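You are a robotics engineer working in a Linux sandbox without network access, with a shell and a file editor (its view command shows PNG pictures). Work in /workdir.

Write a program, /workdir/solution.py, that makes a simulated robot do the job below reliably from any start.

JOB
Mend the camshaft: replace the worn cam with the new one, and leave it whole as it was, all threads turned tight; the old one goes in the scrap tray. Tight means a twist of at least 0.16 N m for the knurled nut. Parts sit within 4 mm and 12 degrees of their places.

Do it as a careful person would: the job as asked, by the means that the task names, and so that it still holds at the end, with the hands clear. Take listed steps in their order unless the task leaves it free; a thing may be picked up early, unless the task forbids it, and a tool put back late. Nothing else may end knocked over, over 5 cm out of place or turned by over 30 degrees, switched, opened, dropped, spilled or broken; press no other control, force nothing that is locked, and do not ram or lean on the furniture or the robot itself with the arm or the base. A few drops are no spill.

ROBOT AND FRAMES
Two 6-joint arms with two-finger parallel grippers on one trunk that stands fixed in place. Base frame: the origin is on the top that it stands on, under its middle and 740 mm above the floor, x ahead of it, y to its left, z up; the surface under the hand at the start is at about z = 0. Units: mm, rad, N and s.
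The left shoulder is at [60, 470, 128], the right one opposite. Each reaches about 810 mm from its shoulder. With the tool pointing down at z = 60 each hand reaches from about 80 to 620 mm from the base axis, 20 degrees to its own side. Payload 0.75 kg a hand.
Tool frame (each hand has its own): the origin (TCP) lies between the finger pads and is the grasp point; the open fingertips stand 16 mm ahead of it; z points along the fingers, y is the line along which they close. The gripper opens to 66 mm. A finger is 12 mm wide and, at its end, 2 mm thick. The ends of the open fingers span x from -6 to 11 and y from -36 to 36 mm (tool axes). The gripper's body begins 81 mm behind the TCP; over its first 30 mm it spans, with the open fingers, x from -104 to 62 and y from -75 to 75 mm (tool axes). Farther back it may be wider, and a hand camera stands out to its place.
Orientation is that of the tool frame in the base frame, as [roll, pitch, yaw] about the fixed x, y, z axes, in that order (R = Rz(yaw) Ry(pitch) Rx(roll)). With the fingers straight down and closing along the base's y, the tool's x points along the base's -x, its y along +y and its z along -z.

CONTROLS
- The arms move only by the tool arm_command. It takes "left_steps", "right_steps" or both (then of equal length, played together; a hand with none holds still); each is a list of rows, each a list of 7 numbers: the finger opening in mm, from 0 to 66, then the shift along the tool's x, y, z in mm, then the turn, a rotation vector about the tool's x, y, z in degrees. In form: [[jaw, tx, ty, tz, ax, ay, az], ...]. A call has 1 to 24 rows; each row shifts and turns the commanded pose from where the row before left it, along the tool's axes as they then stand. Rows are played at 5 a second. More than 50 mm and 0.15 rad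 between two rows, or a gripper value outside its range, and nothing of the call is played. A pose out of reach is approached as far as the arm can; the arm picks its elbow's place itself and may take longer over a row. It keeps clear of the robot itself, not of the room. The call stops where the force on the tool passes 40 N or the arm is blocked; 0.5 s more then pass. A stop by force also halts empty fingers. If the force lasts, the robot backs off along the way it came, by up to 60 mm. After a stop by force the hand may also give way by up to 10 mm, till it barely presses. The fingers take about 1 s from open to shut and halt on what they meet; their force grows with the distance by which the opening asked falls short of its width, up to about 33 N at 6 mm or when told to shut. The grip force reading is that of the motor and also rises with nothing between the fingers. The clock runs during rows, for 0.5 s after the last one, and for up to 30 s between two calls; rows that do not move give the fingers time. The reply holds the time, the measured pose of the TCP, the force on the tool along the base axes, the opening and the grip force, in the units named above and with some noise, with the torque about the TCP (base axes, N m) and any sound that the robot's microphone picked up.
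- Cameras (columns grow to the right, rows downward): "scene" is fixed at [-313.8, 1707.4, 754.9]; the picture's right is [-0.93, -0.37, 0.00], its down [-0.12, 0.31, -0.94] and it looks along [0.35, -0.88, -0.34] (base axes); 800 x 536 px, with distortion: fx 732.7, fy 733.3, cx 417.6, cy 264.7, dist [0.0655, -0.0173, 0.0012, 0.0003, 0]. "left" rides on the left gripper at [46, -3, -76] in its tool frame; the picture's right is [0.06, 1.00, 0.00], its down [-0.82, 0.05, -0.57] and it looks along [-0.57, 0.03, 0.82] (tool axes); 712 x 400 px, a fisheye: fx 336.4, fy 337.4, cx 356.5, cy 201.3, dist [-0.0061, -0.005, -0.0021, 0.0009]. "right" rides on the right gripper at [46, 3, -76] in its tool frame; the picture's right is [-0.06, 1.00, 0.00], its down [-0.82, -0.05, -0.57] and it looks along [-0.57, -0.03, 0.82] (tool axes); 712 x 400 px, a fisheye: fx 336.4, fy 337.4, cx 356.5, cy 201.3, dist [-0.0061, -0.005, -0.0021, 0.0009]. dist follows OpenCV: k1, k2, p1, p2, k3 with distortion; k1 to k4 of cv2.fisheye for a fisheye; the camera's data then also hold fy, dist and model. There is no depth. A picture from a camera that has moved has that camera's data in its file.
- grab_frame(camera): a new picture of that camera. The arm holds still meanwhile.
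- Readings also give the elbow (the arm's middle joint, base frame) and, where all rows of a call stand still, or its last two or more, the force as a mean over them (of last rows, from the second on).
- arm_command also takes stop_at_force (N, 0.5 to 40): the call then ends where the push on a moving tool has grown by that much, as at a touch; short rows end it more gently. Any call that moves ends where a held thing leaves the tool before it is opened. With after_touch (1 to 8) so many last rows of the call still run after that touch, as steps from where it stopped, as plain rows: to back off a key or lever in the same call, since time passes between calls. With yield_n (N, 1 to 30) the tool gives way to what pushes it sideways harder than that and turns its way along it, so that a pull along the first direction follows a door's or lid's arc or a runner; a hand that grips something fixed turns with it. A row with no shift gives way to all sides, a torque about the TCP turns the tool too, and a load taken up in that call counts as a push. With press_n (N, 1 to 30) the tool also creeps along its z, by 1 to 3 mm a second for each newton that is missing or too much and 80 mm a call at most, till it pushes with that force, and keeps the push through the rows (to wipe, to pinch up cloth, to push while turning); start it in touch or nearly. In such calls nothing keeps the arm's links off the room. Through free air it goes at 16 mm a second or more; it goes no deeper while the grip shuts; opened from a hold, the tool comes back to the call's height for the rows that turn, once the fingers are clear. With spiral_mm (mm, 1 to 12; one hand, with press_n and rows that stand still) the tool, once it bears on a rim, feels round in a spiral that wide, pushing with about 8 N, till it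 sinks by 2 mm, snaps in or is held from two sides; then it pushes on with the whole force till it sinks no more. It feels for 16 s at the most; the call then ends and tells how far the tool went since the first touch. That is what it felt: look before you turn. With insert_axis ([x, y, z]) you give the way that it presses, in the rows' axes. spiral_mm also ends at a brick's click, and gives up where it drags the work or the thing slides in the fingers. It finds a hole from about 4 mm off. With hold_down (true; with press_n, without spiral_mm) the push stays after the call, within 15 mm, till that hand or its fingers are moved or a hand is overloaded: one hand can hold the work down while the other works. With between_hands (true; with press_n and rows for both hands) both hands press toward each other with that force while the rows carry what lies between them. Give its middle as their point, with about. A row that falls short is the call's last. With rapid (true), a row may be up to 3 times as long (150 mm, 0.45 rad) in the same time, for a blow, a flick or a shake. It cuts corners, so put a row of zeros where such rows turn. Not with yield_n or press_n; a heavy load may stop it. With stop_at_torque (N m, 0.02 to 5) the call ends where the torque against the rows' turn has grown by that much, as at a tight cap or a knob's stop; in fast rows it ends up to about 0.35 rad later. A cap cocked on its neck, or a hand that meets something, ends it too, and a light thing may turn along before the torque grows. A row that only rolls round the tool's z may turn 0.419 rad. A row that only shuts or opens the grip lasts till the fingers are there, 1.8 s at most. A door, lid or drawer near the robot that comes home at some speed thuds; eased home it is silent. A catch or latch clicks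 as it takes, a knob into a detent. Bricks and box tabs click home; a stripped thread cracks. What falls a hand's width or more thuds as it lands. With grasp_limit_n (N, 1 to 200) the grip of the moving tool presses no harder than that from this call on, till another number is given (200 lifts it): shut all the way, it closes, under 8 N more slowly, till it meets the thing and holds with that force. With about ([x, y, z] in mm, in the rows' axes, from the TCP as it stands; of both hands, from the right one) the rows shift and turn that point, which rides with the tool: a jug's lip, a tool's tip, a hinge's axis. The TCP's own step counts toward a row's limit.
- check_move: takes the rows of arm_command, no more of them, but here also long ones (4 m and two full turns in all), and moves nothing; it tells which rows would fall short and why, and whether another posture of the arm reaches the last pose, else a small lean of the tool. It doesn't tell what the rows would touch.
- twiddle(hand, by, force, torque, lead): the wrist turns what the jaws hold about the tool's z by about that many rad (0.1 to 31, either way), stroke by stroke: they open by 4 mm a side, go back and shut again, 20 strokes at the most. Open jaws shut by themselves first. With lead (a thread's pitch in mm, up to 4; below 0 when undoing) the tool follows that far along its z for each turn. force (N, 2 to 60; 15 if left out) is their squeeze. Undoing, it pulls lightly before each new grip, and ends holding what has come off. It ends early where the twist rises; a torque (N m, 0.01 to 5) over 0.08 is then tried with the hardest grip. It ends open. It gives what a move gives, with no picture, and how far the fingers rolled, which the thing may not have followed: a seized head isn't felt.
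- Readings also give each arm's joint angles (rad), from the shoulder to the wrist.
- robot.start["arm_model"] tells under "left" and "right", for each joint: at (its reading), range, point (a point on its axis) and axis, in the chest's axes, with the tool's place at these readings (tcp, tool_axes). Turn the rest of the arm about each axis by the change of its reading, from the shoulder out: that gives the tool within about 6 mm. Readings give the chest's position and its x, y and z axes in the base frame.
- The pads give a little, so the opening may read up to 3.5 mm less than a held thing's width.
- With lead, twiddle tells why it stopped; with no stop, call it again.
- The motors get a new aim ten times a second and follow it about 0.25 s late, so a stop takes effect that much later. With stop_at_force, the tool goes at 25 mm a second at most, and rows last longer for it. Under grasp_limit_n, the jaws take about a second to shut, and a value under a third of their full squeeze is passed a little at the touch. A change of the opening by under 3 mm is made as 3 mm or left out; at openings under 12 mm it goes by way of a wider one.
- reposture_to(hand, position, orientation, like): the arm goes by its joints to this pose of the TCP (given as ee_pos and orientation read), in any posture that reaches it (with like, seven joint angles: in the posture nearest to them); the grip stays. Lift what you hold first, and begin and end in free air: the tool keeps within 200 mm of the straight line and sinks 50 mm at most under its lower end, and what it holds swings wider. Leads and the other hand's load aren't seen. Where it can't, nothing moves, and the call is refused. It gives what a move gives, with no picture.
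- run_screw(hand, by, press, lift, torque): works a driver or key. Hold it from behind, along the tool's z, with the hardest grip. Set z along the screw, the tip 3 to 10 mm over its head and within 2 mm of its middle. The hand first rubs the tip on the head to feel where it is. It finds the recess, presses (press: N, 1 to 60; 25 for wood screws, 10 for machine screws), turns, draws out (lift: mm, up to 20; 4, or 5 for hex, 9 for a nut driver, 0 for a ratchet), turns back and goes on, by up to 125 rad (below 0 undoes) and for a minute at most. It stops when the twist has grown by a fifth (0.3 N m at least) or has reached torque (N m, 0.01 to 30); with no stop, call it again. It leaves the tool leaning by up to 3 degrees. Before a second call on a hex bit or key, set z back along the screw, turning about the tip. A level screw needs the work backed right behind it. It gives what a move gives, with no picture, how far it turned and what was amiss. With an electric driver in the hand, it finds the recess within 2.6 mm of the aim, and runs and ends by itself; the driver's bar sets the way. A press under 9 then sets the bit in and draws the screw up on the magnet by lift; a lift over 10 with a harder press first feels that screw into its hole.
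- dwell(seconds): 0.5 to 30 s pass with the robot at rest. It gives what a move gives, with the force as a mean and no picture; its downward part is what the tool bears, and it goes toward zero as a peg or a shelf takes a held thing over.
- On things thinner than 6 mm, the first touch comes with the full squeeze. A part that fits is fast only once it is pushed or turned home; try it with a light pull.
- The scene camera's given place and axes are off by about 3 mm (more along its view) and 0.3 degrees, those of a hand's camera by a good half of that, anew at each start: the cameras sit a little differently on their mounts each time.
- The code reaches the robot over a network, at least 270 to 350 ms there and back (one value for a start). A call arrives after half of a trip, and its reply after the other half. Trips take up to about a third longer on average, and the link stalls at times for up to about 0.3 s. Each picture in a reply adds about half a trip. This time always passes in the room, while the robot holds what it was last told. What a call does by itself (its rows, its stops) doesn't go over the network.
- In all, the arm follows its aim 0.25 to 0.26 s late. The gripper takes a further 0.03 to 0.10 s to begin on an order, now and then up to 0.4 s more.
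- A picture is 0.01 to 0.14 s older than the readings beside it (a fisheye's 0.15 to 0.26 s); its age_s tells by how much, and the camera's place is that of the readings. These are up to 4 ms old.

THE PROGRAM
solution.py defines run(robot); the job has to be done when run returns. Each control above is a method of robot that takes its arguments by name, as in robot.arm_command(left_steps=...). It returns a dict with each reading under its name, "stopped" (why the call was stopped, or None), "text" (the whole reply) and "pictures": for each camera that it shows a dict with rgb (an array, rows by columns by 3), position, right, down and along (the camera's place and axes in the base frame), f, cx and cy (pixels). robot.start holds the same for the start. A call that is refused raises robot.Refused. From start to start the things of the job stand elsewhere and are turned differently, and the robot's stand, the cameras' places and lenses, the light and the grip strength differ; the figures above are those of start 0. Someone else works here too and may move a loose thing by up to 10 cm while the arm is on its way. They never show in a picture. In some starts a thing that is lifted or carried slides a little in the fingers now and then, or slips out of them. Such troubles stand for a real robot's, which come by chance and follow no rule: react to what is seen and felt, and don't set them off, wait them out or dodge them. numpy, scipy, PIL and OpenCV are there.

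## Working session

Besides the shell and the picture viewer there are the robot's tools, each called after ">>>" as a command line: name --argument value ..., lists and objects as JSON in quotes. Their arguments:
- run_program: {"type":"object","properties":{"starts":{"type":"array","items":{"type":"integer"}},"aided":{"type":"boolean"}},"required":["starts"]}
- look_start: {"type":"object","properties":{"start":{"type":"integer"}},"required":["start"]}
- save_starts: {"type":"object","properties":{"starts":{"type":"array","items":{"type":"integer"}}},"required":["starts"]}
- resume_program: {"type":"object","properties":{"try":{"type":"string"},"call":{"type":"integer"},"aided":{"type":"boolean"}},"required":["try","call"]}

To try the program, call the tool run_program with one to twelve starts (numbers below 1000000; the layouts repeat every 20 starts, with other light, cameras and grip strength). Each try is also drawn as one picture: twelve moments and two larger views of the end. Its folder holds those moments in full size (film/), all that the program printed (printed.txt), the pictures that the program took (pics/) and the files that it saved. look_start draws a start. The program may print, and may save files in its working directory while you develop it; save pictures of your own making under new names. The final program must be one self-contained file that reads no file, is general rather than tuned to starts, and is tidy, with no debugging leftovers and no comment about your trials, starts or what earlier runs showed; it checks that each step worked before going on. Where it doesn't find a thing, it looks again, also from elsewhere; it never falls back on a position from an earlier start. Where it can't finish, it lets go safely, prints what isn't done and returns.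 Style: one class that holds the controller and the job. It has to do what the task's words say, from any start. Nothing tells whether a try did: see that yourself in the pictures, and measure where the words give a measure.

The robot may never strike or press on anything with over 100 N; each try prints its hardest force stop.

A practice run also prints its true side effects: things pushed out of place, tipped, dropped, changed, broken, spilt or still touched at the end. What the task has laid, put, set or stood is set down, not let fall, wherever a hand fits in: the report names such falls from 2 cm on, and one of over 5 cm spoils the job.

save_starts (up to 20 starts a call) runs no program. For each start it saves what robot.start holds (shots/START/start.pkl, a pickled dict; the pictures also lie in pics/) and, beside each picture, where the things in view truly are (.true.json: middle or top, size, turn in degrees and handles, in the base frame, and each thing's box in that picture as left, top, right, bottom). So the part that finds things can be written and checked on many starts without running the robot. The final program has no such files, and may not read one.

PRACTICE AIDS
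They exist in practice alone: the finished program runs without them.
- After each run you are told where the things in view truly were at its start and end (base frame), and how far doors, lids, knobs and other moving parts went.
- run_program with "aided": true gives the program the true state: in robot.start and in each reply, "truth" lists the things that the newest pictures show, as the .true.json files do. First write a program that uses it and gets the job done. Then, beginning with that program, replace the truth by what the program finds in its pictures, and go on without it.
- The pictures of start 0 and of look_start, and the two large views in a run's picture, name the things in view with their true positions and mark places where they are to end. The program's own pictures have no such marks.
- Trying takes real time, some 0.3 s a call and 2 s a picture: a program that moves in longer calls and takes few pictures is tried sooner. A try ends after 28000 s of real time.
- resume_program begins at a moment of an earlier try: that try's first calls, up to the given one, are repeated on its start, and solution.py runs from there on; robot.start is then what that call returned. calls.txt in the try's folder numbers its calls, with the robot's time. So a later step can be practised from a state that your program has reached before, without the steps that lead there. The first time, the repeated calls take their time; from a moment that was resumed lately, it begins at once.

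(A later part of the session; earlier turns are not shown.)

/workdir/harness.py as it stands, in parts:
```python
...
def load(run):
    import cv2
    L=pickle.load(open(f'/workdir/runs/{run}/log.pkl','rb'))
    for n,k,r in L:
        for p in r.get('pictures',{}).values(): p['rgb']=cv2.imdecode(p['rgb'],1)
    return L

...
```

```bash
cd /workdir && cat dev.py harness.py trace.py dbg.py ed.py build.py mont.py; ls runs
```

```text
for f in ('core','harness','trace'): exec(open('/workdir/%s.py'%f).read())
def run(robot): main(robot,body)
TAIL=0
def body(r):
    j=CamshaftRepair(r); trace(j); j.run()
import pickle, numpy as np, time
class Logged:
    """records every call and reply"""
    def __init__(s, robot):
        s.job=None; s.states={}; s.robot=robot; s.Refused=robot.Refused; s.start=robot.start; s.log=[('start',{},robot.start)]
    def snap(s):
        if s.job: s.states[len(s.log)-1]=snapshot(s.job)
    def __getattr__(s,name):
        def call(**kw):
            s.snap(); r=getattr(s.robot,name)(**kw); s.log.append((name,kw,r)); return r
        return call
    def save(s):
        import cv2
        s.snap(); pickle.dump(s.states,open('states.pkl','wb'))
        out=[]
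        for n,k,r in s.log:
            r=dict(r); r['pictures']={c:dict(p,rgb=cv2.imencode('.png',p['rgb'])[1]) for c,p in r.get('pictures',{}).items()}; out.append((n,k,r))
        pickle.dump(out,open('log.pkl','wb'))
def load(run):
    import cv2
    L=pickle.load(open(f'/workdir/runs/{run}/log.pkl','rb'))
    for n,k,r in L:
        for p in r.get('pictures',{}).values(): p['rgb']=cv2.imdecode(p['rgb'],1)
    return L

def main(robot,body):
    """runs body(logged robot); prints go to out.txt, only the last lines are shown"""
    import contextlib,traceback
    r=Logged(robot)
    with open('out.txt','w') as f, contextlib.redirect_stdout(f):
        try: body(r)
        except Exception: print(traceback.format_exc()[-900:])
    r.save(); L=open('out.txt').readlines(); print(''.join([l for l in L if 'DROPPED' in l or l.startswith(('Stopped','The hands'))]+(L[-3:] if any('Traceback' in l for l in L) else []))[-700:])
TAIL=3


KEEP=('prior','errors','covariance','sightings','sag','friction','aim','jaw','grip','joints','width')
def snapshot(j):
    import copy
    return dict(arms=[dict({k:copy.copy(getattr(a,k)) for k in KEEP},load=a.load and a.load.name) for a in (j.left,j.right)],
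                places=[t.place for t in j.things],busy=j.busy and j.busy.hand,bare=j.bare,room=j.room)
def restore(cls,robot,run,call):
    """a controller in the state that it had after this call of an earlier run"""
    now=robot.start; robot.start=first_start(run); j=cls(robot); robot.start=now
    s=pickle.load(open(f'/workdir/runs/{run}/states.pkl','rb'))[call]
    for a,d in zip((j.left,j.right),s['arms']):
        vars(a).update(d); a.load=next((t for t in j.things if getattr(t,'name',0)==d['load']),None) if d['load'] else None
    for t,p in zip(j.things,s['places']): t.place=p
    j.busy=s['busy'] and getattr(j,s['busy']); j.bare,j.room=s['bare'],s['room']
    if 'left_ee_pos' in now: j.take_in(now)
    else: j.reply=dict(time=0)
    return j

def first_start(run):
    import glob,os
    for d in sorted(glob.glob('/workdir/runs/*_'+run.split('_')[1]),reverse=True):
        if os.path.basename(d)<=run and os.path.exists(d+'/log.pkl'):
            s=load(os.path.basename(d))[0][2]
            if s.get('time')==0: return s
# dev tracing: wraps the controller's methods and prints what they did
np.set_printoptions(precision=1,suppress=True,linewidth=200)
def fmt(b): return '%s%s'%(np.round(b[:3],1),np.round(np.degrees(b[3:]),1))
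def short(v):
    if isinstance(v,Record): return getattr(v,'hand',None) or getattr(v,'name',None) or 'view'
    if isinstance(v,np.ndarray): return '(%.0f %.0f %.1f %.0f)'%(*v[:3,3],np.degrees(heading(v) if v[2,2]>0 else wrap(heading(v)+np.pi))) if v.shape==(4,4) else 'arr'
    if isinstance(v,list): return 'views'
    if isinstance(v,(float,np.floating)): return '%.1f'%v
    return str(v)[:30]
def trace(j,only=None,quiet=('where','take_in','read_pose','world_in','clearance','station','viewpoint','route','follow','command','swing','describe','best_grip','anchor','sight_anywhere','run','persist','shut_on','in_tray','wind_nut')):
    depth=[0]; j.robot.job=j
    def wrapm(name,f):
        def g(*a,**k):
            n=len(j.robot.log) if hasattr(j.robot,'log') else j.robot.i
            leaf=name in ('regrip_nut','thread_on','pull_tight','slide','set_jaw','roll','sight','sight_load','sight_housing','choose_spot','sight_fingers','look','move_load','grasp','release','travel')
            head='  '*depth[0]+name+' '+' '.join(map(short,a))
            if not leaf: print('#%d %.0fs'%(n,j.reply['time']),head)
            depth[0]+=1; hide=name in ('regrip_nut','travel','move_load','grasp','release'); depth.append(hide)
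            try: r=f(*a,**k)
            except Dropped:
                if name in('slide','set_jaw','thread_on'): print('#%d DROPPED in'%n,name,short(j.where(j.busy)),j.reply.get('time'))
                raise
            finally: depth[0]-=1; depth.pop()
            if leaf and name!='look' and not any(depth[1:]):
                x=''
                if name in('slide','travel'): x=fmt(between(a[1],j.where(a[0])))
                if name=='move_load': x=fmt(between(raised(a[1],a[2]-a[1][2,3]),j.where(a[0])@a[0].grip))
                if name in('slide','move_load'): x+=' F%s'%np.round(j.reply[a[0].hand+'_contact_force']).astype(int)
                if name in('set_jaw','grasp'): x='w %.1f'%a[0].width
                if name in('roll','pull_tight','thread_on'): x='q6 %.2f T %s '%(j.left.joints[5],j.reply['left_torque'][2])+short(j.where(j.left))
                if name=='sight_load': x=fmt(between(pointing_down((0,0,0),0),pointing_down((0,0,0),0)@a[0].arm.grip@np.diag([-1.,1,-1,1])))
                if name.startswith('sight') and FITS: x+=' fit %d %.2f %s'%(FITS[-1].good,FITS[-1].share,fmt(FITS[-1].step)); FITS.clear()
                if name=='sight' and r: x+=short(a[1].place)
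                if j.reply.get('stopped'): x+=' STOP '+str(j.reply['stopped'])[:60]
                print('#%d'%n,head,'->',short(r),x)
            return r
        return g
    for name in dir(type(j)):
        if not name.startswith('_') and name not in quiet and (only is None or name in only): setattr(j,name,wrapm(name,getattr(j,name)))
FITS=[]; _fe=fit_thing
def fit_thing(*a,**k):
    f=_fe(*a,**k); FITS.append(f); FITS.sort(key=lambda f:(f.sure,f.good)); return f
from core import *
import core
from mont import mont
np.set_printoptions(precision=2,suppress=True,linewidth=220)
def overlay(pic,view,items,s=2,box=None):
    im=pic['rgb'][...,::-1].copy()
    im[cv2.morphologyEx(view.clear,cv2.MORPH_GRADIENT,np.ones((2,2)))>0]=(255,0,255)
    im=cv2.resize(im,None,fx=s,fy=s,interpolation=cv2.INTER_CUBIC)
    for pose,pts,col in items:
        for u in project(view,carry(pose,pts)):
            if abs(u).max()<3000: cv2.circle(im,tuple(np.round(((u+.5)*s-.5)*16).astype(int)),16,col,-1,cv2.LINE_AA,4)
    if box is not None:
        c=project(view,box[0][:3,3]); x,y=int(np.clip(c[0]-box[1]/2,0,712-box[1])*s),int(np.clip(c[1]-box[2]/2,0,400-box[2])*s); im=im[y:y+int(box[2]*s),x:x+int(box[1]*s)]
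    return im
def outl(outline,pose): return np.vstack([e[0] for e in outline(invert(pose)[:3,3])])
def campose(p): return framed(p['position'],[p['right'],p['down'],p['along']])
class Fake:
    def __init__(s,start): s.start=start

class EndOfLog(Exception): pass
class Replay:
    """plays logged replies back in order"""
    class Refused(Exception): pass
    def __init__(s,L): s.L=L; s.i=0; s.start=L[0][2]
    def __getattr__(s,name):
        def call(**kw):
            s.i+=1
            if s.i>=len(s.L): raise EndOfLog
            assert s.L[s.i][0]==name,(s.i,s.L[s.i][0],name)
            return s.L[s.i][2]
        return call
import pickle
LAY=pickle.load(open('/workdir/layouts.pkl','rb'))
def true_place(t,shaft):
    """truth record -> pose in the housing frame"""
    if 'top' in t: return upright(t['top'][0]-shaft[0],t['top'][1]-shaft[1],0,np.radians(t['yaw']))
    a=np.radians(t['yaw']-90*(t['name']!='scrap tray')); c=np.array(t['centre'],float)-[shaft[0],shaft[1],0]
    if t['name'].endswith('cam'): c[:2]-=4*np.array([np.cos(a),np.sin(a)])
    return upright(c[0],c[1],c[2]-t['size'][2]/2,a)
def shaft_of(run): return np.array(LAY[int(run.split('start')[1])%20]['cam switch housing']['centre'][:2])-[12,0]
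def fmt(b): return '%s %s'%(np.round(b[:3],1),np.round(np.degrees(b[3:]),1))
def sub(f,*pairs):
    s=open(f).read()
    for a,b in zip(pairs[::2],pairs[1::2]):
        assert a in s,(f,a); s=s.replace(a,b)
    open(f,'w').write(s)
def between_marks(f,a,b,new):
    s=open(f).read(); i=s.index(a); k=s.index(b,i) if b else len(s); open(f,'w').write(s[:i]+new+s[k:])
import glob
out=''
for f in sorted(glob.glob('/workdir/p[0-9]_*.py')):
    t=open(f).read().strip('\n'); out+=('' if not out else '\n\n' if t.startswith(' ') else '\n\n\n')+t
open('/workdir/core.py','w').write(out+'\n')
import cv2,numpy as np,sys,glob
def mont(files,out,cols=2,scale=1.0,crop=None):
    ims=[]
    for f in files:
        im=cv2.imread(f) if isinstance(f,str) else f
        if crop: im=im[crop[1]:crop[3],crop[0]:crop[2]]
        im=cv2.resize(im,None,fx=scale,fy=scale,interpolation=cv2.INTER_CUBIC if scale>1 else cv2.INTER_AREA)
        if isinstance(f,str): cv2.putText(im,f.split('/')[-1],(3,14),0,0.5,(255,255,0),1)
        ims.append(im)
    h=max(i.shape[0] for i in ims); w=max(i.shape[1] for i in ims)
    ims=[cv2.copyMakeBorder(i,0,h-i.shape[0],0,w-i.shape[1],0) for i in ims]
    while len(ims)%cols: ims.append(ims[0]*0)
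    cv2.imwrite(out,np.vstack([np.hstack(ims[i:i+cols]) for i in range(0,len(ims),cols)]))
if __name__=='__main__':
    mont(sys.argv[4:],sys.argv[1],int(sys.argv[2]),float(sys.argv[3]))
002_start0
003_start0
004_start0
005_start0
006_start0
007_start0
008_start21
008_start42
008_start63
009_start20
009_start25
009_start28
009_start33
010_start20
010_start25
010_start28
010_start33
011_start34
012_start20
013_start20
014_start20
014_start25
014_start34
015_start20
015_start25
015_start34
016_start20
016_start25
016_start28
017_start20
017_start25
017_start28
018_start20
019_start20
020_start20
021_start20
```

```bash
cd /workdir && python3 build.py && cp dev.py solution.py
```

```text
(no output)
```

>>> run_program --starts '[20,21,22,23]' --aided true

```text
start 20: the program ran to its end; ended at 728 s after 360 calls; force stops 1, the hardest at 47 N; side effects: none; picture: runs/022_start20/film.png
truly, at the start (base frame, mm): blue cam middle [241.0, 90.0, 65.0], turned -90.0 degrees; white cam middle [247.0, 94.0, 86.0], turned 150.0 degrees; new cam middle [215.0, -130.0, 6.0], turned 144.0 degrees; green cam middle [243.0, 94.0, 128.0], turned -150.0 degrees; yellow cam middle [243.0, 87.0, 149.0], turned -30.0 degrees; knurled nut middle [245.0, 90.0, 165.0], turned -90.0 degrees; worn cam middle [247.0, 87.0, 107.0], turned 30.0 degrees; scrap tray top [415.0, -130.0, 4.0], turned -110.0 degrees; cam switch housing middle [257.0, 90.0, 85.0], turned -90.0 degrees; scrap tray middle [415.0, -130.0, 18.0], turned -110.0 degrees; timing chart middle [409.0, 460.0, 133.0], turned -108.0 degrees
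truly, at the end (base frame, mm): blue cam middle [241.0, 90.0, 65.0], turned -90.0 degrees; white cam middle [247.0, 93.0, 86.0], turned 150.0 degrees; new cam middle [247.0, 86.0, 107.0], turned 30.0 degrees; cam spacer middle [244.0, 90.0, 117.0], turned -82.0 degrees; green cam middle [243.0, 93.0, 128.0], turned -149.0 degrees; yellow cam middle [243.0, 87.0, 149.0], turned -30.0 degrees; knurled nut middle [245.0, 90.0, 165.0], turned -116.0 degrees; worn cam middle [417.0, -133.0, 10.0], turned 40.0 degrees; scrap tray top [415.0, -129.0, 4.0], turned -110.0 degrees; timing chart middle [409.0, 460.0, 133.0], turned -108.0 degrees

start 21: the program ran to its end; ended at 679 s after 339 calls; force stops 0; side effects: none; picture: runs/022_start21/film.png
truly, at the start (base frame, mm): blue cam middle [141.0, 40.0, 65.0], turned -90.0 degrees; white cam middle [147.0, 44.0, 86.0], turned 150.0 degrees; new cam middle [182.0, -136.0, 6.0], turned -77.0 degrees; green cam middle [143.0, 44.0, 128.0], turned -150.0 degrees; cam spacer middle [145.0, 40.0, 138.0], turned -90.0 degrees; yellow cam middle [143.0, 37.0, 149.0], turned -30.0 degrees; knurled nut middle [145.0, 40.0, 165.0], turned -90.0 degrees; worn cam middle [147.0, 37.0, 107.0], turned 30.0 degrees; scrap tray top [199.0, -305.0, 4.0], turned -102.0 degrees; cam switch housing middle [157.0, 40.0, 85.0], turned -90.0 degrees; scrap tray middle [199.0, -305.0, 18.0], turned -102.0 degrees; timing chart middle [407.0, 348.0, 133.0], turned -92.0 degrees
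truly, at the end (base frame, mm): blue cam middle [141.0, 40.0, 65.0], turned -90.0 degrees; cam spacer middle [145.0, 40.0, 76.0], turned -90.0 degrees; white cam middle [147.0, 44.0, 86.0], turned 150.0 degrees; cam spacer middle [145.0, 40.0, 97.0], turned -90.0 degrees; new cam middle [147.0, 37.0, 107.0], turned 30.0 degrees; cam spacer middle [145.0, 41.0, 117.0], turned -91.0 degrees; green cam middle [143.0, 44.0, 128.0], turned -149.0 degrees; cam spacer middle [145.0, 40.0, 138.0], turned -90.0 degrees; yellow cam middle [143.0, 37.0, 149.0], turned -31.0 degrees; knurled nut middle [145.0, 40.0, 165.0], turned -156.0 degrees; worn cam middle [214.0, -318.0, 10.0], turned 71.0 degrees; scrap tray top [199.0, -305.0, 4.0], turned -102.0 degrees; timing chart middle [407.0, 348.0, 133.0], turned -92.0 degrees; scrap tray middle [199.0, -305.0, 18.0], turned -102.0 degrees

start 22: the program ran to its end; ended at 672 s after 325 calls; force stops 0; side effects: none; picture: runs/022_start22/film.png
truly, at the start (base frame, mm): blue cam middle [291.0, 90.0, 65.0], turned -90.0 degrees; cam spacer middle [295.0, 90.0, 76.0], turned -90.0 degrees; white cam middle [297.0, 93.0, 86.0], turned 150.0 degrees; cam spacer middle [295.0, 90.0, 97.0], turned -90.0 degrees; new cam middle [116.0, -59.0, 6.0], turned 70.0 degrees; cam spacer middle [295.0, 90.0, 117.0], turned -90.0 degrees; green cam middle [293.0, 93.0, 128.0], turned -150.0 degrees; cam spacer middle [295.0, 90.0, 138.0], turned -90.0 degrees; yellow cam middle [293.0, 87.0, 149.0], turned -30.0 degrees; knurled nut middle [295.0, 90.0, 165.0], turned -90.0 degrees; worn cam middle [297.0, 87.0, 107.0], turned 30.0 degrees; scrap tray top [347.0, -124.0, 4.0], turned -108.0 degrees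; cam switch housing middle [307.0, 90.0, 85.0], turned -90.0 degrees; timing chart middle [499.0, 443.0, 133.0], turned -83.0 degrees
truly, at the end (base frame, mm): blue cam middle [291.0, 90.0, 65.0], turned -90.0 degrees; cam spacer middle [295.0, 90.0, 76.0], turned -90.0 degrees; white cam middle [297.0, 94.0, 86.0], turned 150.0 degrees; cam spacer middle [295.0, 90.0, 97.0], turned -90.0 degrees; new cam middle [297.0, 87.0, 107.0], turned 31.0 degrees; cam spacer middle [294.0, 91.0, 117.0], turned -89.0 degrees; green cam middle [293.0, 94.0, 128.0], turned -149.0 degrees; cam spacer middle [294.0, 90.0, 138.0], turned -89.0 degrees; yellow cam middle [293.0, 87.0, 149.0], turned -31.0 degrees; knurled nut middle [295.0, 90.0, 165.0], turned -167.0 degrees; worn cam middle [350.0, -125.0, 10.0], turned 70.0 degrees; scrap tray top [347.0, -124.0, 4.0], turned -108.0 degrees; timing chart middle [499.0, 443.0, 133.0], turned -83.0 degrees

start 23: the program ran to its end; ended at 242 s after 121 calls; force stops 0; side effects: none; picture: runs/022_start23/film.png
truly, at the start (base frame, mm): blue cam middle [141.0, 90.0, 65.0], turned -90.0 degrees; cam spacer middle [145.0, 90.0, 76.0], turned -90.0 degrees; white cam middle [147.0, 93.0, 86.0], turned 150.0 degrees; cam spacer middle [145.0, 90.0, 97.0], turned -90.0 degrees; new cam middle [208.0, -44.0, 6.0], turned -105.0 degrees; cam spacer middle [145.0, 90.0, 117.0], turned -90.0 degrees; green cam middle [143.0, 93.0, 128.0], turned -150.0 degrees; cam spacer middle [145.0, 90.0, 138.0], turned -90.0 degrees; yellow cam middle [143.0, 87.0, 149.0], turned -30.0 degrees; knurled nut middle [145.0, 90.0, 165.0], turned -90.0 degrees; worn cam middle [147.0, 87.0, 107.0], turned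 30.0 degrees; scrap tray top [155.0, -231.0, 4.0], turned -22.0 degrees; cam switch housing middle [157.0, 90.0, 85.0], turned -90.0 degrees; timing chart middle [365.0, 450.0, 133.0], turned -99.0 degrees; scrap tray middle [155.0, -231.0, 18.0], turned -22.0 degrees
truly, at the end (base frame, mm): blue cam middle [140.0, 87.0, 65.0], turned -88.0 degrees; cam spacer middle [144.0, 87.0, 76.0], turned -88.0 degrees; white cam middle [146.0, 91.0, 86.0], turned 152.0 degrees; cam spacer middle [144.0, 87.0, 97.0], turned -88.0 degrees; new cam middle [208.0, -44.0, 6.0], turned -105.0 degrees; cam spacer middle [144.0, 87.0, 117.0], turned -88.0 degrees; green cam middle [142.0, 90.0, 128.0], turned -148.0 degrees; cam spacer middle [144.0, 87.0, 138.0], turned -88.0 degrees; yellow cam middle [143.0, 83.0, 149.0], turned -28.0 degrees; knurled nut middle [144.0, 87.0, 172.0], turned 137.0 degrees; worn cam middle [147.0, 84.0, 107.0], turned 32.0 degrees; scrap tray top [155.0, -231.0, 4.0], turned -22.0 degrees; timing chart middle [365.0, 450.0, 133.0], turned -99.0 degrees; scrap tray middle [155.0, -231.0, 18.0], turned -22.0 degrees
#80 DROPPED in slide (22 9 208.5 -127) 168.7
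#109 DROPPED in slide (-26 -3 209.1 27) 225.1
Stopped: the camshaft unit is no longer where it was. Not done: take off the nut, take off the yellow cam, take off the upper spacer, take off the green cam, take off the lower spacer, scrap the worn cam, fit the new cam, fit the lower spacer, fit the green cam, fit the upper spacer, fit the yellow cam, tighten the nut.
```

```bash
cd /workdir && cat runs/022_start23/out.txt | cut -c1-170
```

```text
#1 0s get_bearings 
#5 7s   survey right
#7     sight_fingers view -> None 
#12 15s     discover_housing views None
#12       sight_housing view -> True  fit 109 0.89 [ 2.2 -2.   7.6][  1.   -2.  -23.7]
#12       sight_housing view -> True  fit 102 0.80 [ 6.8 -1.4  2.5][ 0.4 -0.   0. ]
#12       sight_housing view -> True  fit 93 0.96 [ 0.1 -2.  -1.2][-0.1 -0.3 -0.2]
#14     sight_housing view -> True  fit 111 0.96 [0.  0.1 0.1][ 0.  -0.  -0.1]
#16     sight_housing view -> True  fit 105 0.88 [ 0.1  0.6 -0.6][-0. -0. -0.]
#17 28s   survey left 0.0
#19     sight_fingers view -> None 
#24 36s     discover_housing views 0.0
#24       sight_housing view -> True  fit 110 0.89 [ 3.8 -7.  -6.9][ 0.5 -1.5 -0.7]
#24       sight_housing view -> True  fit 55 0.90 [-3.   2.9 -0.3][ 0.5 -0.9  0.2]
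#24       sight_housing view -> True  fit 98 0.99 [-3.5  1.6  0.1][-0.2  0.  -0.2]
#26     sight_housing view -> True  fit 88 0.94 [ 0.5 -0.2  0.6][-0.   0.  -0.1]
#28     sight_housing view -> True  fit 146 0.94 [ 0.  -1.5  1.4][-0.3  0.  -0.1]
#30     sight_housing view -> True  fit 116 0.90 [ 0.1 -0.   0.3][-0.  0. -0.]
#30   sight views scrap tray (78 -88 -0.9 0) 420 -> True  fit 90 1.00 [31.6  6.   2.4][0.2 0.2 7.4](9 -321 -1.1 -22)
#30   sight views new cam (78 -88 -0.9 0) 420 -> True  fit 107 0.99 [0.2 0.5 0.5][-0.1  0.1 -2.4](66 -134 -0.4 166)
#30 49s   map_table views
#30 49s park nut
#30 49s   take_off nut
#30 49s     undo_nut 
#30 49s       reach_down_shaft nut
#30 49s         face_shaft (-25 0 220.5 0)
#30           travel left (-25 0 220.5 0) -> None [ 0.1 -0.8  1.3][ 0.  -0.   0.3]
#32           sight_housing view -> True  fit 134 0.92 [-0.4 -1.1  1.1][-0.  -0.1 -0. ]
#32         slide left (0 0 210.5 0) -> True [ 0.3  0.1 -0.5][ 0.2 -0.   0.3] F[-1 -1  3]
#33         slide left (0 0 190.5 0) 100 -> True [-0.  -0.1 -1.2][ 0.1 -0.  -0.4] F[ 1 -1  4]
#34         slide left (0 0 176.5 0) 40 False -> True [ 0.9  0.  -0.9][ 0.1 -0.1 -0.3] F[ 0 -2  4]
#35       regrip_nut -2.8 -> None 
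#39       roll 2.8 -> True q6 2.79 T -0.02 (-1 0 175.5 82)
#40       regrip_nut -2.8 -> None 
#43       roll 2.8 -> True q6 2.78 T -0.08 (-1 0 177.4 82)
#44       regrip_nut -2.8 -> None 
#47       roll 2.8 -> True q6 2.78 T -0.01 (-1 -1 178.7 82)
#48       regrip_nut -2.8 -> None 
#51       roll 2.8 -> True q6 2.79 T -0.04 (-1 0 179.8 82)
#52       regrip_nut -2.8 -> None 
#55       roll 2.8 -> True q6 2.79 T -0.04 (-1 0 180.4 82)
#56       regrip_nut -2.8 -> None 
#60       roll 2.8 -> True q6 2.79 T -0.02 (-1 1 181.0 82)
#61       regrip_nut -2.8 -> None 
#65       roll 2.8 -> True q6 2.80 T -0.01 (-1 0 182.6 83)
#66       regrip_nut -2.8 -> None 
#70       roll 2.8 -> True q6 2.79 T 0.04 (-0 0 183.7 83)
#71       slide left (-0 0 191.7 83) 30 False -> True [-0.5  0.5  3.2][-0.1 -0.2  0.1] F[ 1 -1 -6]
#72       slide left (-0 0 183.7 83) 30 False -> True [ 0.  -0.1 -0.8][-0.1  0.2  0.2] F[ 0 -4  2]
#73       regrip_nut -2.8 -> None 
#77       roll 2.8 -> False q6 -0.92 T -0.02 (22 7 185.0 -127)
#79       slide left (22 7 193.0 -127) 30 False -> True [ 0.7 -1.3  1.4][0.5 0.3 0.1] F[ 1  0 -3]
#80 DROPPED in slide (22 9 208.5 -127) 168.7
#81 169s find_fallen nut
#81   set_jaw left 66.0 -> None w 65.8
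#82 170s   face_shaft (-25 0 220.0 0)
#82     travel left (-25 0 220.0 0) -> None [1.  0.8 1.8][-0.6  0.1  0.1]
#84     sight_housing view -> True  fit 123 0.85 [-0.3  1.   0.8][-0.1 -0.   0.1]
#84   sight views nut (0 0 164.0 -127) 0 -> True  fit 70 0.76 [-0.8  0.2 -1.1][-0.2  0.   0. ](1 0 162.9 -127)
#84 175s park nut
#84 175s   take_off nut
#84 175s     undo_nut 
#84 175s       reach_down_shaft nut
#84 175s         face_shaft (-25 3 220.5 -7)
#84           travel left (-25 3 220.5 -7) -> None [ 1.4 -0.1  0.2][-0.3  0.2 -0.1]
#86           sight_housing view -> True  fit 122 0.83 [-0.6  0.9  0.4][-0.1 -0.1  0.1]
#86         slide left (0 0 210.5 -7) -> True [ 1.7  1.1 -0.9][-0.2  0.1 -0.1] F[-1 -1  2]
#87         slide left (0 0 197.4 -7) 100 -> True [ 0.9  0.3 -0.2][-0.1  0.1 -0.1] F[0 0 3]
#88         slide left (0 0 183.4 -7) 40 False -> True [ 0.3  0.4 -1.1][ 0.1 -0.2 -0.2] F[ 0 -1  3]
#89       regrip_nut -2.8 -> None 
#92       roll 2.8 -> True q6 2.79 T 0.0 (-1 0 182.3 83)
#93       slide left (-1 0 190.3 83) 30 False -> True [-0.4  0.1  3.4][-0.2 -0.2 -0.2] F[ 0 -1 -7]
#94       slide left (-1 0 182.3 83) 30 False -> True [ 0.   0.2 -0.3][-0.1  0.1 -0.3] F[ 1 -2  2]
#95       regrip_nut -2.8 -> None 
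#99       roll 2.8 -> True q6 2.79 T 0.03 (-0 1 185.4 83)
#100       slide left (-0 1 193.4 83) 30 False -> True [-1.7  0.7  3.7][-0.2 -0.8 -0.2] F[ 1  1 -6]
#101       slide left (-0 1 185.4 83) 30 False -> True [ 0.   0.1 -0.2][ 0.1 -0.1  0.1] F[ 0 -4  0]
#102       regrip_nut -2.8 -> None 
#106       roll 2.8 -> False q6 1.88 T 0.04 (-26 -4 184.1 27)
#108       slide left (-26 -4 192.1 27) 30 False -> True [-0.6  0.9  2.2][-0.4 -0.1  0.1] F[ 0  0 -5]
#109 DROPPED in slide (-26 -3 209.1 27) 225.1
#110 225s find_fallen nut
#110   set_jaw left 66.0 -> None w 66.1
#111 227s   face_shaft (-25 0 220.0 0)
#111     travel left (-25 0 220.0 0) -> None [0.3 1.9 1.1][-0.4  0.   0.1]
#113     sight_housing view -> False  fit 49 0.34 [-0.5 -2.7  0.3][ 0.2 -0.1 -0.1]
#113     travel left (-50 0 240.0 0) -> None [0.5 0.5 0.9][-0.4  0.  -0.1]
#115     sight_housing view -> False  fit 34 0.23 [-0.4 -2.1  0. ][ 0.1 -0.1 -0.1]
#115     travel left (-25 30 240.0 0) -> None [ 1.3 -1.7 -0.5][ 0.  -0.1 -0.3]
#117     sight_housing view -> False  fit 31 0.22 [-0.4 -1.2 -0.2][ 0.1  0.  -0. ]
#117     travel left (-25 -30 240.0 0) -> None [-0.5 -0.   0.9][-0.2  0.1 -0.1]
#119     sight_housing view -> False  fit 45 0.31 [-0.1 -1.7 -0. ][ 0.  -0.1 -0. ]
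Stopped: the camshaft unit is no longer where it was. Not done: take off the nut, take off the yellow cam, take off the upper spacer, take off the green cam, take off the
#119 235s let_go 
#119   set_jaw left 66.0 -> None w 66.1
#120 236s   retire left
#120     travel left (117 382 328.7 -28) -> None [1.8 0.2 0.2][-0.1  0.3 -0.2]
```

```bash
cd /workdir && grep -n "STOP" runs/022_start2[012]/out.txt | cut -c1-230; tail -45 runs/022_start20/out.txt | cut -c1-170
```

```text
#297         grasp left nut (0 0 20.5 0) -> True w 33.3
#298         slide left (-74 165 59.5 -60) -> True [-2.   0.2  0.3][-0.1 -0.3 -0.2] F[ 0 -1 -7]
#299 588s     put_on nut
#299 588s       face_shaft (0 0 205.5 0)
#299         travel left (0 0 205.5 0) -> None [ 1.2  0.5 -0.2][-0.3  0.1  0.1]
#302           sight_load view -> None [-1.2  0.  19.2][-0.  -0.1  0. ] fit 61 0.66 [1.2 0.  1.3][ 0.  -0.1 -0. ]
#302         sight_housing view -> True  fit 84 0.89 [-0.1 -0.2  0.3][-0. -0. -0.]
#302       move_load left (0 0 156.0 0) 175.4 -> 1.5 [0.4 0.1 1.5][ 0.1 -0.1  0.1] F[ 2 -4  2]
#303         move_load left (0 0 156.0 0) 164.0 25 False -> 0.6 [0.2 0.3 0.6][-0.1 -0.1  0.1] F[ 3 -4  2]
#303       thread_on (0 0 156.0 0) 164.0 -> True q6 1.14 T -0.03 (-1 0 183.8 0)
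#304       release left -> None 
#305 598s     leave_shaft 
#305       slide left (-1 1 206.0 0) 100 -> True [0.5 1.  0. ][-0.1 -0.  -0. ] F[ 0  0 -4]
#306 600s   reach_down_shaft nut
#306 600s     face_shaft (-25 0 220.5 0)
#306       travel left (-25 0 220.5 0) -> None [-0.1  1.4 -2.2][ 0.2  0.  -0.2]
#308       sight_housing view -> True  fit 125 0.86 [-0.1 -0.1  0.2][-0. -0.  0.]
#308     slide left (0 0 210.5 0) -> True [ 0.3 -1.  -0.6][ 0.1 -0.1  0. ] F[-3  6 -2]
#309     slide left (0 0 198.5 0) 100 -> True [ 0.5 -0.2 -0.4][-0.   0.   0.1] F[ 2 -5  3]
#310     slide left (0 0 184.5 0) 40 False -> True [0.4 0.5 0.6][0.1 0.  0. ] F[ 2 -3  2]
#311 607s   do_up_nut 
#311     regrip_nut 2.8 -> None 
#315     roll -2.8 -> True q6 -2.79 T 0.01 (-1 0 186.2 135)
#316     regrip_nut 2.8 -> None 
#320     roll -2.8 -> True q6 -2.79 T -0.01 (-0 0 182.9 135)
#321     regrip_nut 2.8 -> None 
#325     roll -2.8 -> True q6 -2.79 T 0.02 (0 -0 182.8 135)
#326     regrip_nut 2.8 -> None 
#330     roll -2.8 -> True q6 -2.79 T 0.02 (-0 0 179.8 135)
#331     regrip_nut 2.8 -> None 
#335     roll -2.8 -> True q6 -2.79 T 0.04 (0 -0 179.2 135)
#336     regrip_nut 2.8 -> None 
#340     roll -2.8 -> True q6 -2.79 T 0.06 (-0 0 177.9 135)
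#342     regrip_nut 2.8 -> None 
#346     roll -2.8 -> True q6 -2.79 T 0.07 (-1 0 177.9 135)
#348     regrip_nut 2.8 -> None 
#352     roll -2.8 -> False q6 -1.32 T -0.02 (-0 -0 177.8 -140)
#355     pull_tight  -> True q6 -1.33 T 0.32 (-0 -0 177.8 -141)
#356     set_jaw left 66.0 -> None w 66.1
#357 719s   leave_shaft 
#357     slide left (-0 -0 206.0 -143) 100 -> True [-0.1 -0.1 -1.9][-0.  -0.  -0.1] F[ 0  0 -5]
#358 720s let_go 
#358   set_jaw left 66.0 -> None w 66.1
#359 721s   retire left
#359     travel left (9 379 330.5 -29) -> None [ 1.2 -1.9 -1.2][-0.3 -0.1  0.2]
```

```bash
cd /workdir && cat > rep.py <<'E'
import sys,pickle
from harness import load
L=load(sys.argv[1])
for i in range(int(sys.argv[2]),int(sys.argv[3])+1):
    n,k,r=L[i]
    k={a:(('%d rows '%len(b))+str([round(x,1) for x in b[0]]) if a.endswith('steps') else b) for a,b in k.items()}
    print('#',i,n,str(k)[:150]); 
    t=r.get('text','')
    print('   ',' | '.join(l for l in t.split('\n') if not l.startswith(('right','chest','left_elbow','left_orient')))[:int(sys.argv[4]) if len(sys.argv)>4 else 500])
E
python3 rep.py 022_start23 73 80; python3 rep.py 022_start23 104 107; grep -n -i "force" runs/022_start20/calls.txt | head -5; python3 - <<'E'
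from harness import load
L=load('022_start20')
for i,(n,k,r) in enumerate(L):
    if r.get('stopped'): print(i,r['text'][:600])
E
```

```text
# 73 arm_command {'left_steps': '1 rows [46.0, 0.0, 0.0, 0.0, 0.0, 0.0, 0.0]'}
    time: 155.7 | left_ee_pos: [149.2, 88.2, 183.3] | left_contact_force: [0.4, -4.5, 2.2] | left_mean force: [0.92, -3.32, 2.92] | left_torque: [0.23, 0.1, 0.04] | left_width: 46.2 | left_finger_force: 0.0 | left_joint angles: [1.367, 0.113, 0.0, 1.58, -0.049, 1.442, 2.787] | left joints allow a turn about the tool's z of: [5.76, -0.175]
# 74 arm_command {'left_steps': '14 rows [46.0, 0.0, 0.0, 0.0, 0.0, 0.0, 22.9]'}
    time: 159.3 | left_ee_pos: [149.3, 88.5, 182.1] | left_contact_force: [0.6, -0.7, 1.1] | left_torque: [0.1, 0.11, 0.0] | left_width: 46.2 | left_finger_force: 0.1 | left_joint angles: [1.367, 0.113, 0.0, 1.585, -0.051, 1.44, -2.786] | left joints allow a turn about the tool's z of: [0.175, -5.76]
# 75 arm_command {'left_steps': '3 rows [46.0, 0.7, -0.1, -2.7, -0.1, 0.3, -0.6]'}
    time: 160.8 | left_ee_pos: [149.1, 88.8, 183.2] | left_contact_force: [-1.1, 4.7, -3.4] | left_torque: [-0.21, -0.09, 0.03] | left_width: 46.2 | left_finger_force: 0.2 | left_joint angles: [1.367, 0.113, 0.0, 1.58, -0.051, 1.445, -2.787] | left joints allow a turn about the tool's z of: [0.175, -5.76]
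# 76 arm_command {'left_steps': '1 rows [0.0, 0.0, 0.0, 0.0, 0.0, 0.0, 0.0]'}
    time: 162.2 | left_ee_pos: [147.4, 88.6, 184.0] | left_contact_force: [-1.0, 2.1, 0.0] | left_mean force: [-0.79, 3.26, -1.3] | left_torque: [0.11, 0.12, 0.01] | left_width: 32.2 | left_finger_force: 32.9 | left_joint angles: [1.37, 0.113, 0.0, 1.578, -0.047, 1.449, -2.786] | left joints allow a turn about the tool's z of: [0.175, -5.76]
# 77 arm_command {'left_steps': '14 rows [0.0, 0.0, 0.0, 0.0, 0.0, 0.0, -22.9]'}
    time: 164.4 | left_ee_pos: [171.3, 95.1, 185.0] | left_contact_force: [-0.3, -3.0, 0.5] | left_torque: [0.22, -0.02, -0.01] | left_width: 0.0 | left_finger_force: 24.2 | left_joint angles: [1.319, 0.113, 0.0, 1.574, -0.073, 1.456, -0.915] | left joints allow a turn about the tool's z of: [2.094, -3.84] | stopped in row 5 (left hand): the held thing left the tool; the commanded pose is now the measured one
# 78 reposture_to {'hand': 'left', 'position': [170.87316463385395, 94.75740451095908, 192.48373331594453], 'orientation': [3.0849307274101543, -0.04564255730419298, 0.
    time: 165.4 | left_ee_pos: [171.3, 95.2, 184.9] | left_contact_force: [0.9, -2.6, -0.9] | left_torque: [-0.11, -0.1, -0.02] | left_width: 0.0 | left_finger_force: 24.0 | left_joint angles: [1.319, 0.113, 0.0, 1.574, -0.072, 1.456, -0.915]
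# 79 arm_command {'left_steps': '4 rows [0.0, 0.2, 0.2, -3.3, -0.1, -0.1, -0.0]'}
    time: 167.1 | left_ee_pos: [170.8, 96.6, 191.5] | left_contact_force: [1.1, -0.4, -3.1] | left_torque: [0.02, 0.03, 0.0] | left_width: 0.0 | left_finger_force: 23.8 | left_joint angles: [1.319, 0.113, 0.0, 1.553, -0.072, 1.487, -0.916] | left joints allow a turn about the tool's z of: [2.094, -3.84]
# 80 arm_command {'left_steps': '4 rows [0.0, 0.7, -0.8, -2.1, 0.4, 0.3, 0.0]'}
    time: 168.7 | left_ee_pos: [171.2, 96.7, 208.5] | left_contact_force: [0.9, 0.5, -4.5] | left_torque: [-0.25, -0.01, -0.01] | left_width: 0.0 | left_finger_force: 24.1 | left_joint angles: [1.319, 0.108, 0.0, 1.504, -0.073, 1.541, -0.916] | left joints allow a turn about the tool's z of: [2.094, -3.84]
# 104 arm_command {'left_steps': '3 rows [46.0, 0.9, 1.2, 0.5, 0.1, 0.1, -0.3]'}
    time: 215.7 | left_ee_pos: [148.3, 89.5, 184.1] | left_contact_force: [-0.7, 1.4, -0.5] | left_torque: [0.16, 0.13, 0.0] | left_width: 46.5 | left_finger_force: 0.0 | left_joint angles: [1.368, 0.108, 0.0, 1.585, -0.051, 1.443, -2.791] | left joints allow a turn about the tool's z of: [0.175, -5.76]
# 105 arm_command {'left_steps': '1 rows [0.0, 0.0, 0.0, 0.0, 0.0, 0.0, 0.0]'}
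    time: 217.1 | left_ee_pos: [147.5, 89.2, 184.2] | left_contact_force: [-1.5, 4.8, 0.0] | left_mean force: [-0.52, 3.66, -0.23] | left_torque: [-0.21, -0.03, -0.06] | left_width: 33.2 | left_finger_force: 33.7 | left_joint angles: [1.37, 0.108, 0.0, 1.583, -0.049, 1.443, -2.791] | left joints allow a turn about the tool's z of: [0.175, -5.76]
# 106 arm_command {'left_steps': '14 rows [0.0, 0.0, 0.0, 0.0, 0.0, 0.0, -22.9]'}
    time: 220.8 | left_ee_pos: [122.9, 84.6, 183.8] | left_contact_force: [0.3, -3.6, 1.6] | left_torque: [0.22, 0.02, -0.02] | left_width: 0.0 | left_finger_force: 25.7 | left_joint angles: [1.419, 0.106, 0.0, 1.585, -0.019, 1.442, 1.874] | left joints allow a turn about the tool's z of: [4.887, -1.047] | stopped in row 12 (left hand): the held thing left the tool; the commanded pose is now the measured one
# 107 reposture_to {'hand': 'left', 'position': [122.7743035405075, 84.13244031602156, 191.47283665661502], 'orientation': [-3.1094784176939063, 0.011022467183684936, -2
    time: 221.8 | left_ee_pos: [122.9, 84.6, 183.7] | left_contact_force: [0.1, 1.6, -2.0] | left_torque: [-0.16, -0.08, 0.04] | left_width: 0.0 | left_finger_force: 25.4 | left_joint angles: [1.419, 0.106, 0.0, 1.585, -0.019, 1.442, 1.874]
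222 time: 454.6
left_ee_pos: [249.6, 95.1, 128.6]
left_orientation: [3.129, -0.051, -3.121]
left_contact_force: [0.0, 1.9, 2.3]
left_torque: [-0.07, -0.09, 0.0]
left_width: 30.5
left_finger_force: 32.8
left_joint angles: [1.084, 0.264, 0.0, 1.555, 0.042, 1.356, 1.093]
left_elbow: [123.9, 350.1, 401.8]
right_ee_pos: [264.4, -457.2, 337.5]
right_orientation: [3.107, 0.075, -2.646]
right_contact_force: [-0.7, -0.3, 0.6]
right_torque: [-0.01, -0.02, -0.01]
right_width: 58.5
right_finger_force: 0.1
right_joint angles: [-0.003, -0.469, 0.0, 1.649, 0.07, 1.913, -0.476]
right_elbow: [-23.0, -470.0, 423.0]
353 time: 715.2
left_ee_pos: [246.3, 95.5, 177.9]
left_orientation: [-3.103, 0.023, 0.735]
left_contact_force: [0.4, -0.8, -0.7]
left_torque: [0.17, 0.08, -0.24]
left_width: 33.0
left_finger_force: 32.4
left_joint angles: [1.094, 0.229, 0.0, 1.442, 0.031, 1.503, -1.316]
left_elbow: [118.1, 358.1, 407.1]
right_ee_pos: [264.2, -457.2, 337.6]
right_orientation: [3.107, 0.075, -2.644]
right_contact_force: [-0.6, -0.2, 0.0]
right_torque: [-0.01, -0.01, -0.03]
right_width: 58.5
right_finger_force: 0.0
right_joint angles: [-0.003, -0.469, 0.0, 1.649, 0.07, 1.913, -0.478]
right_elbow: [-23.1, -470.0, 422.
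```

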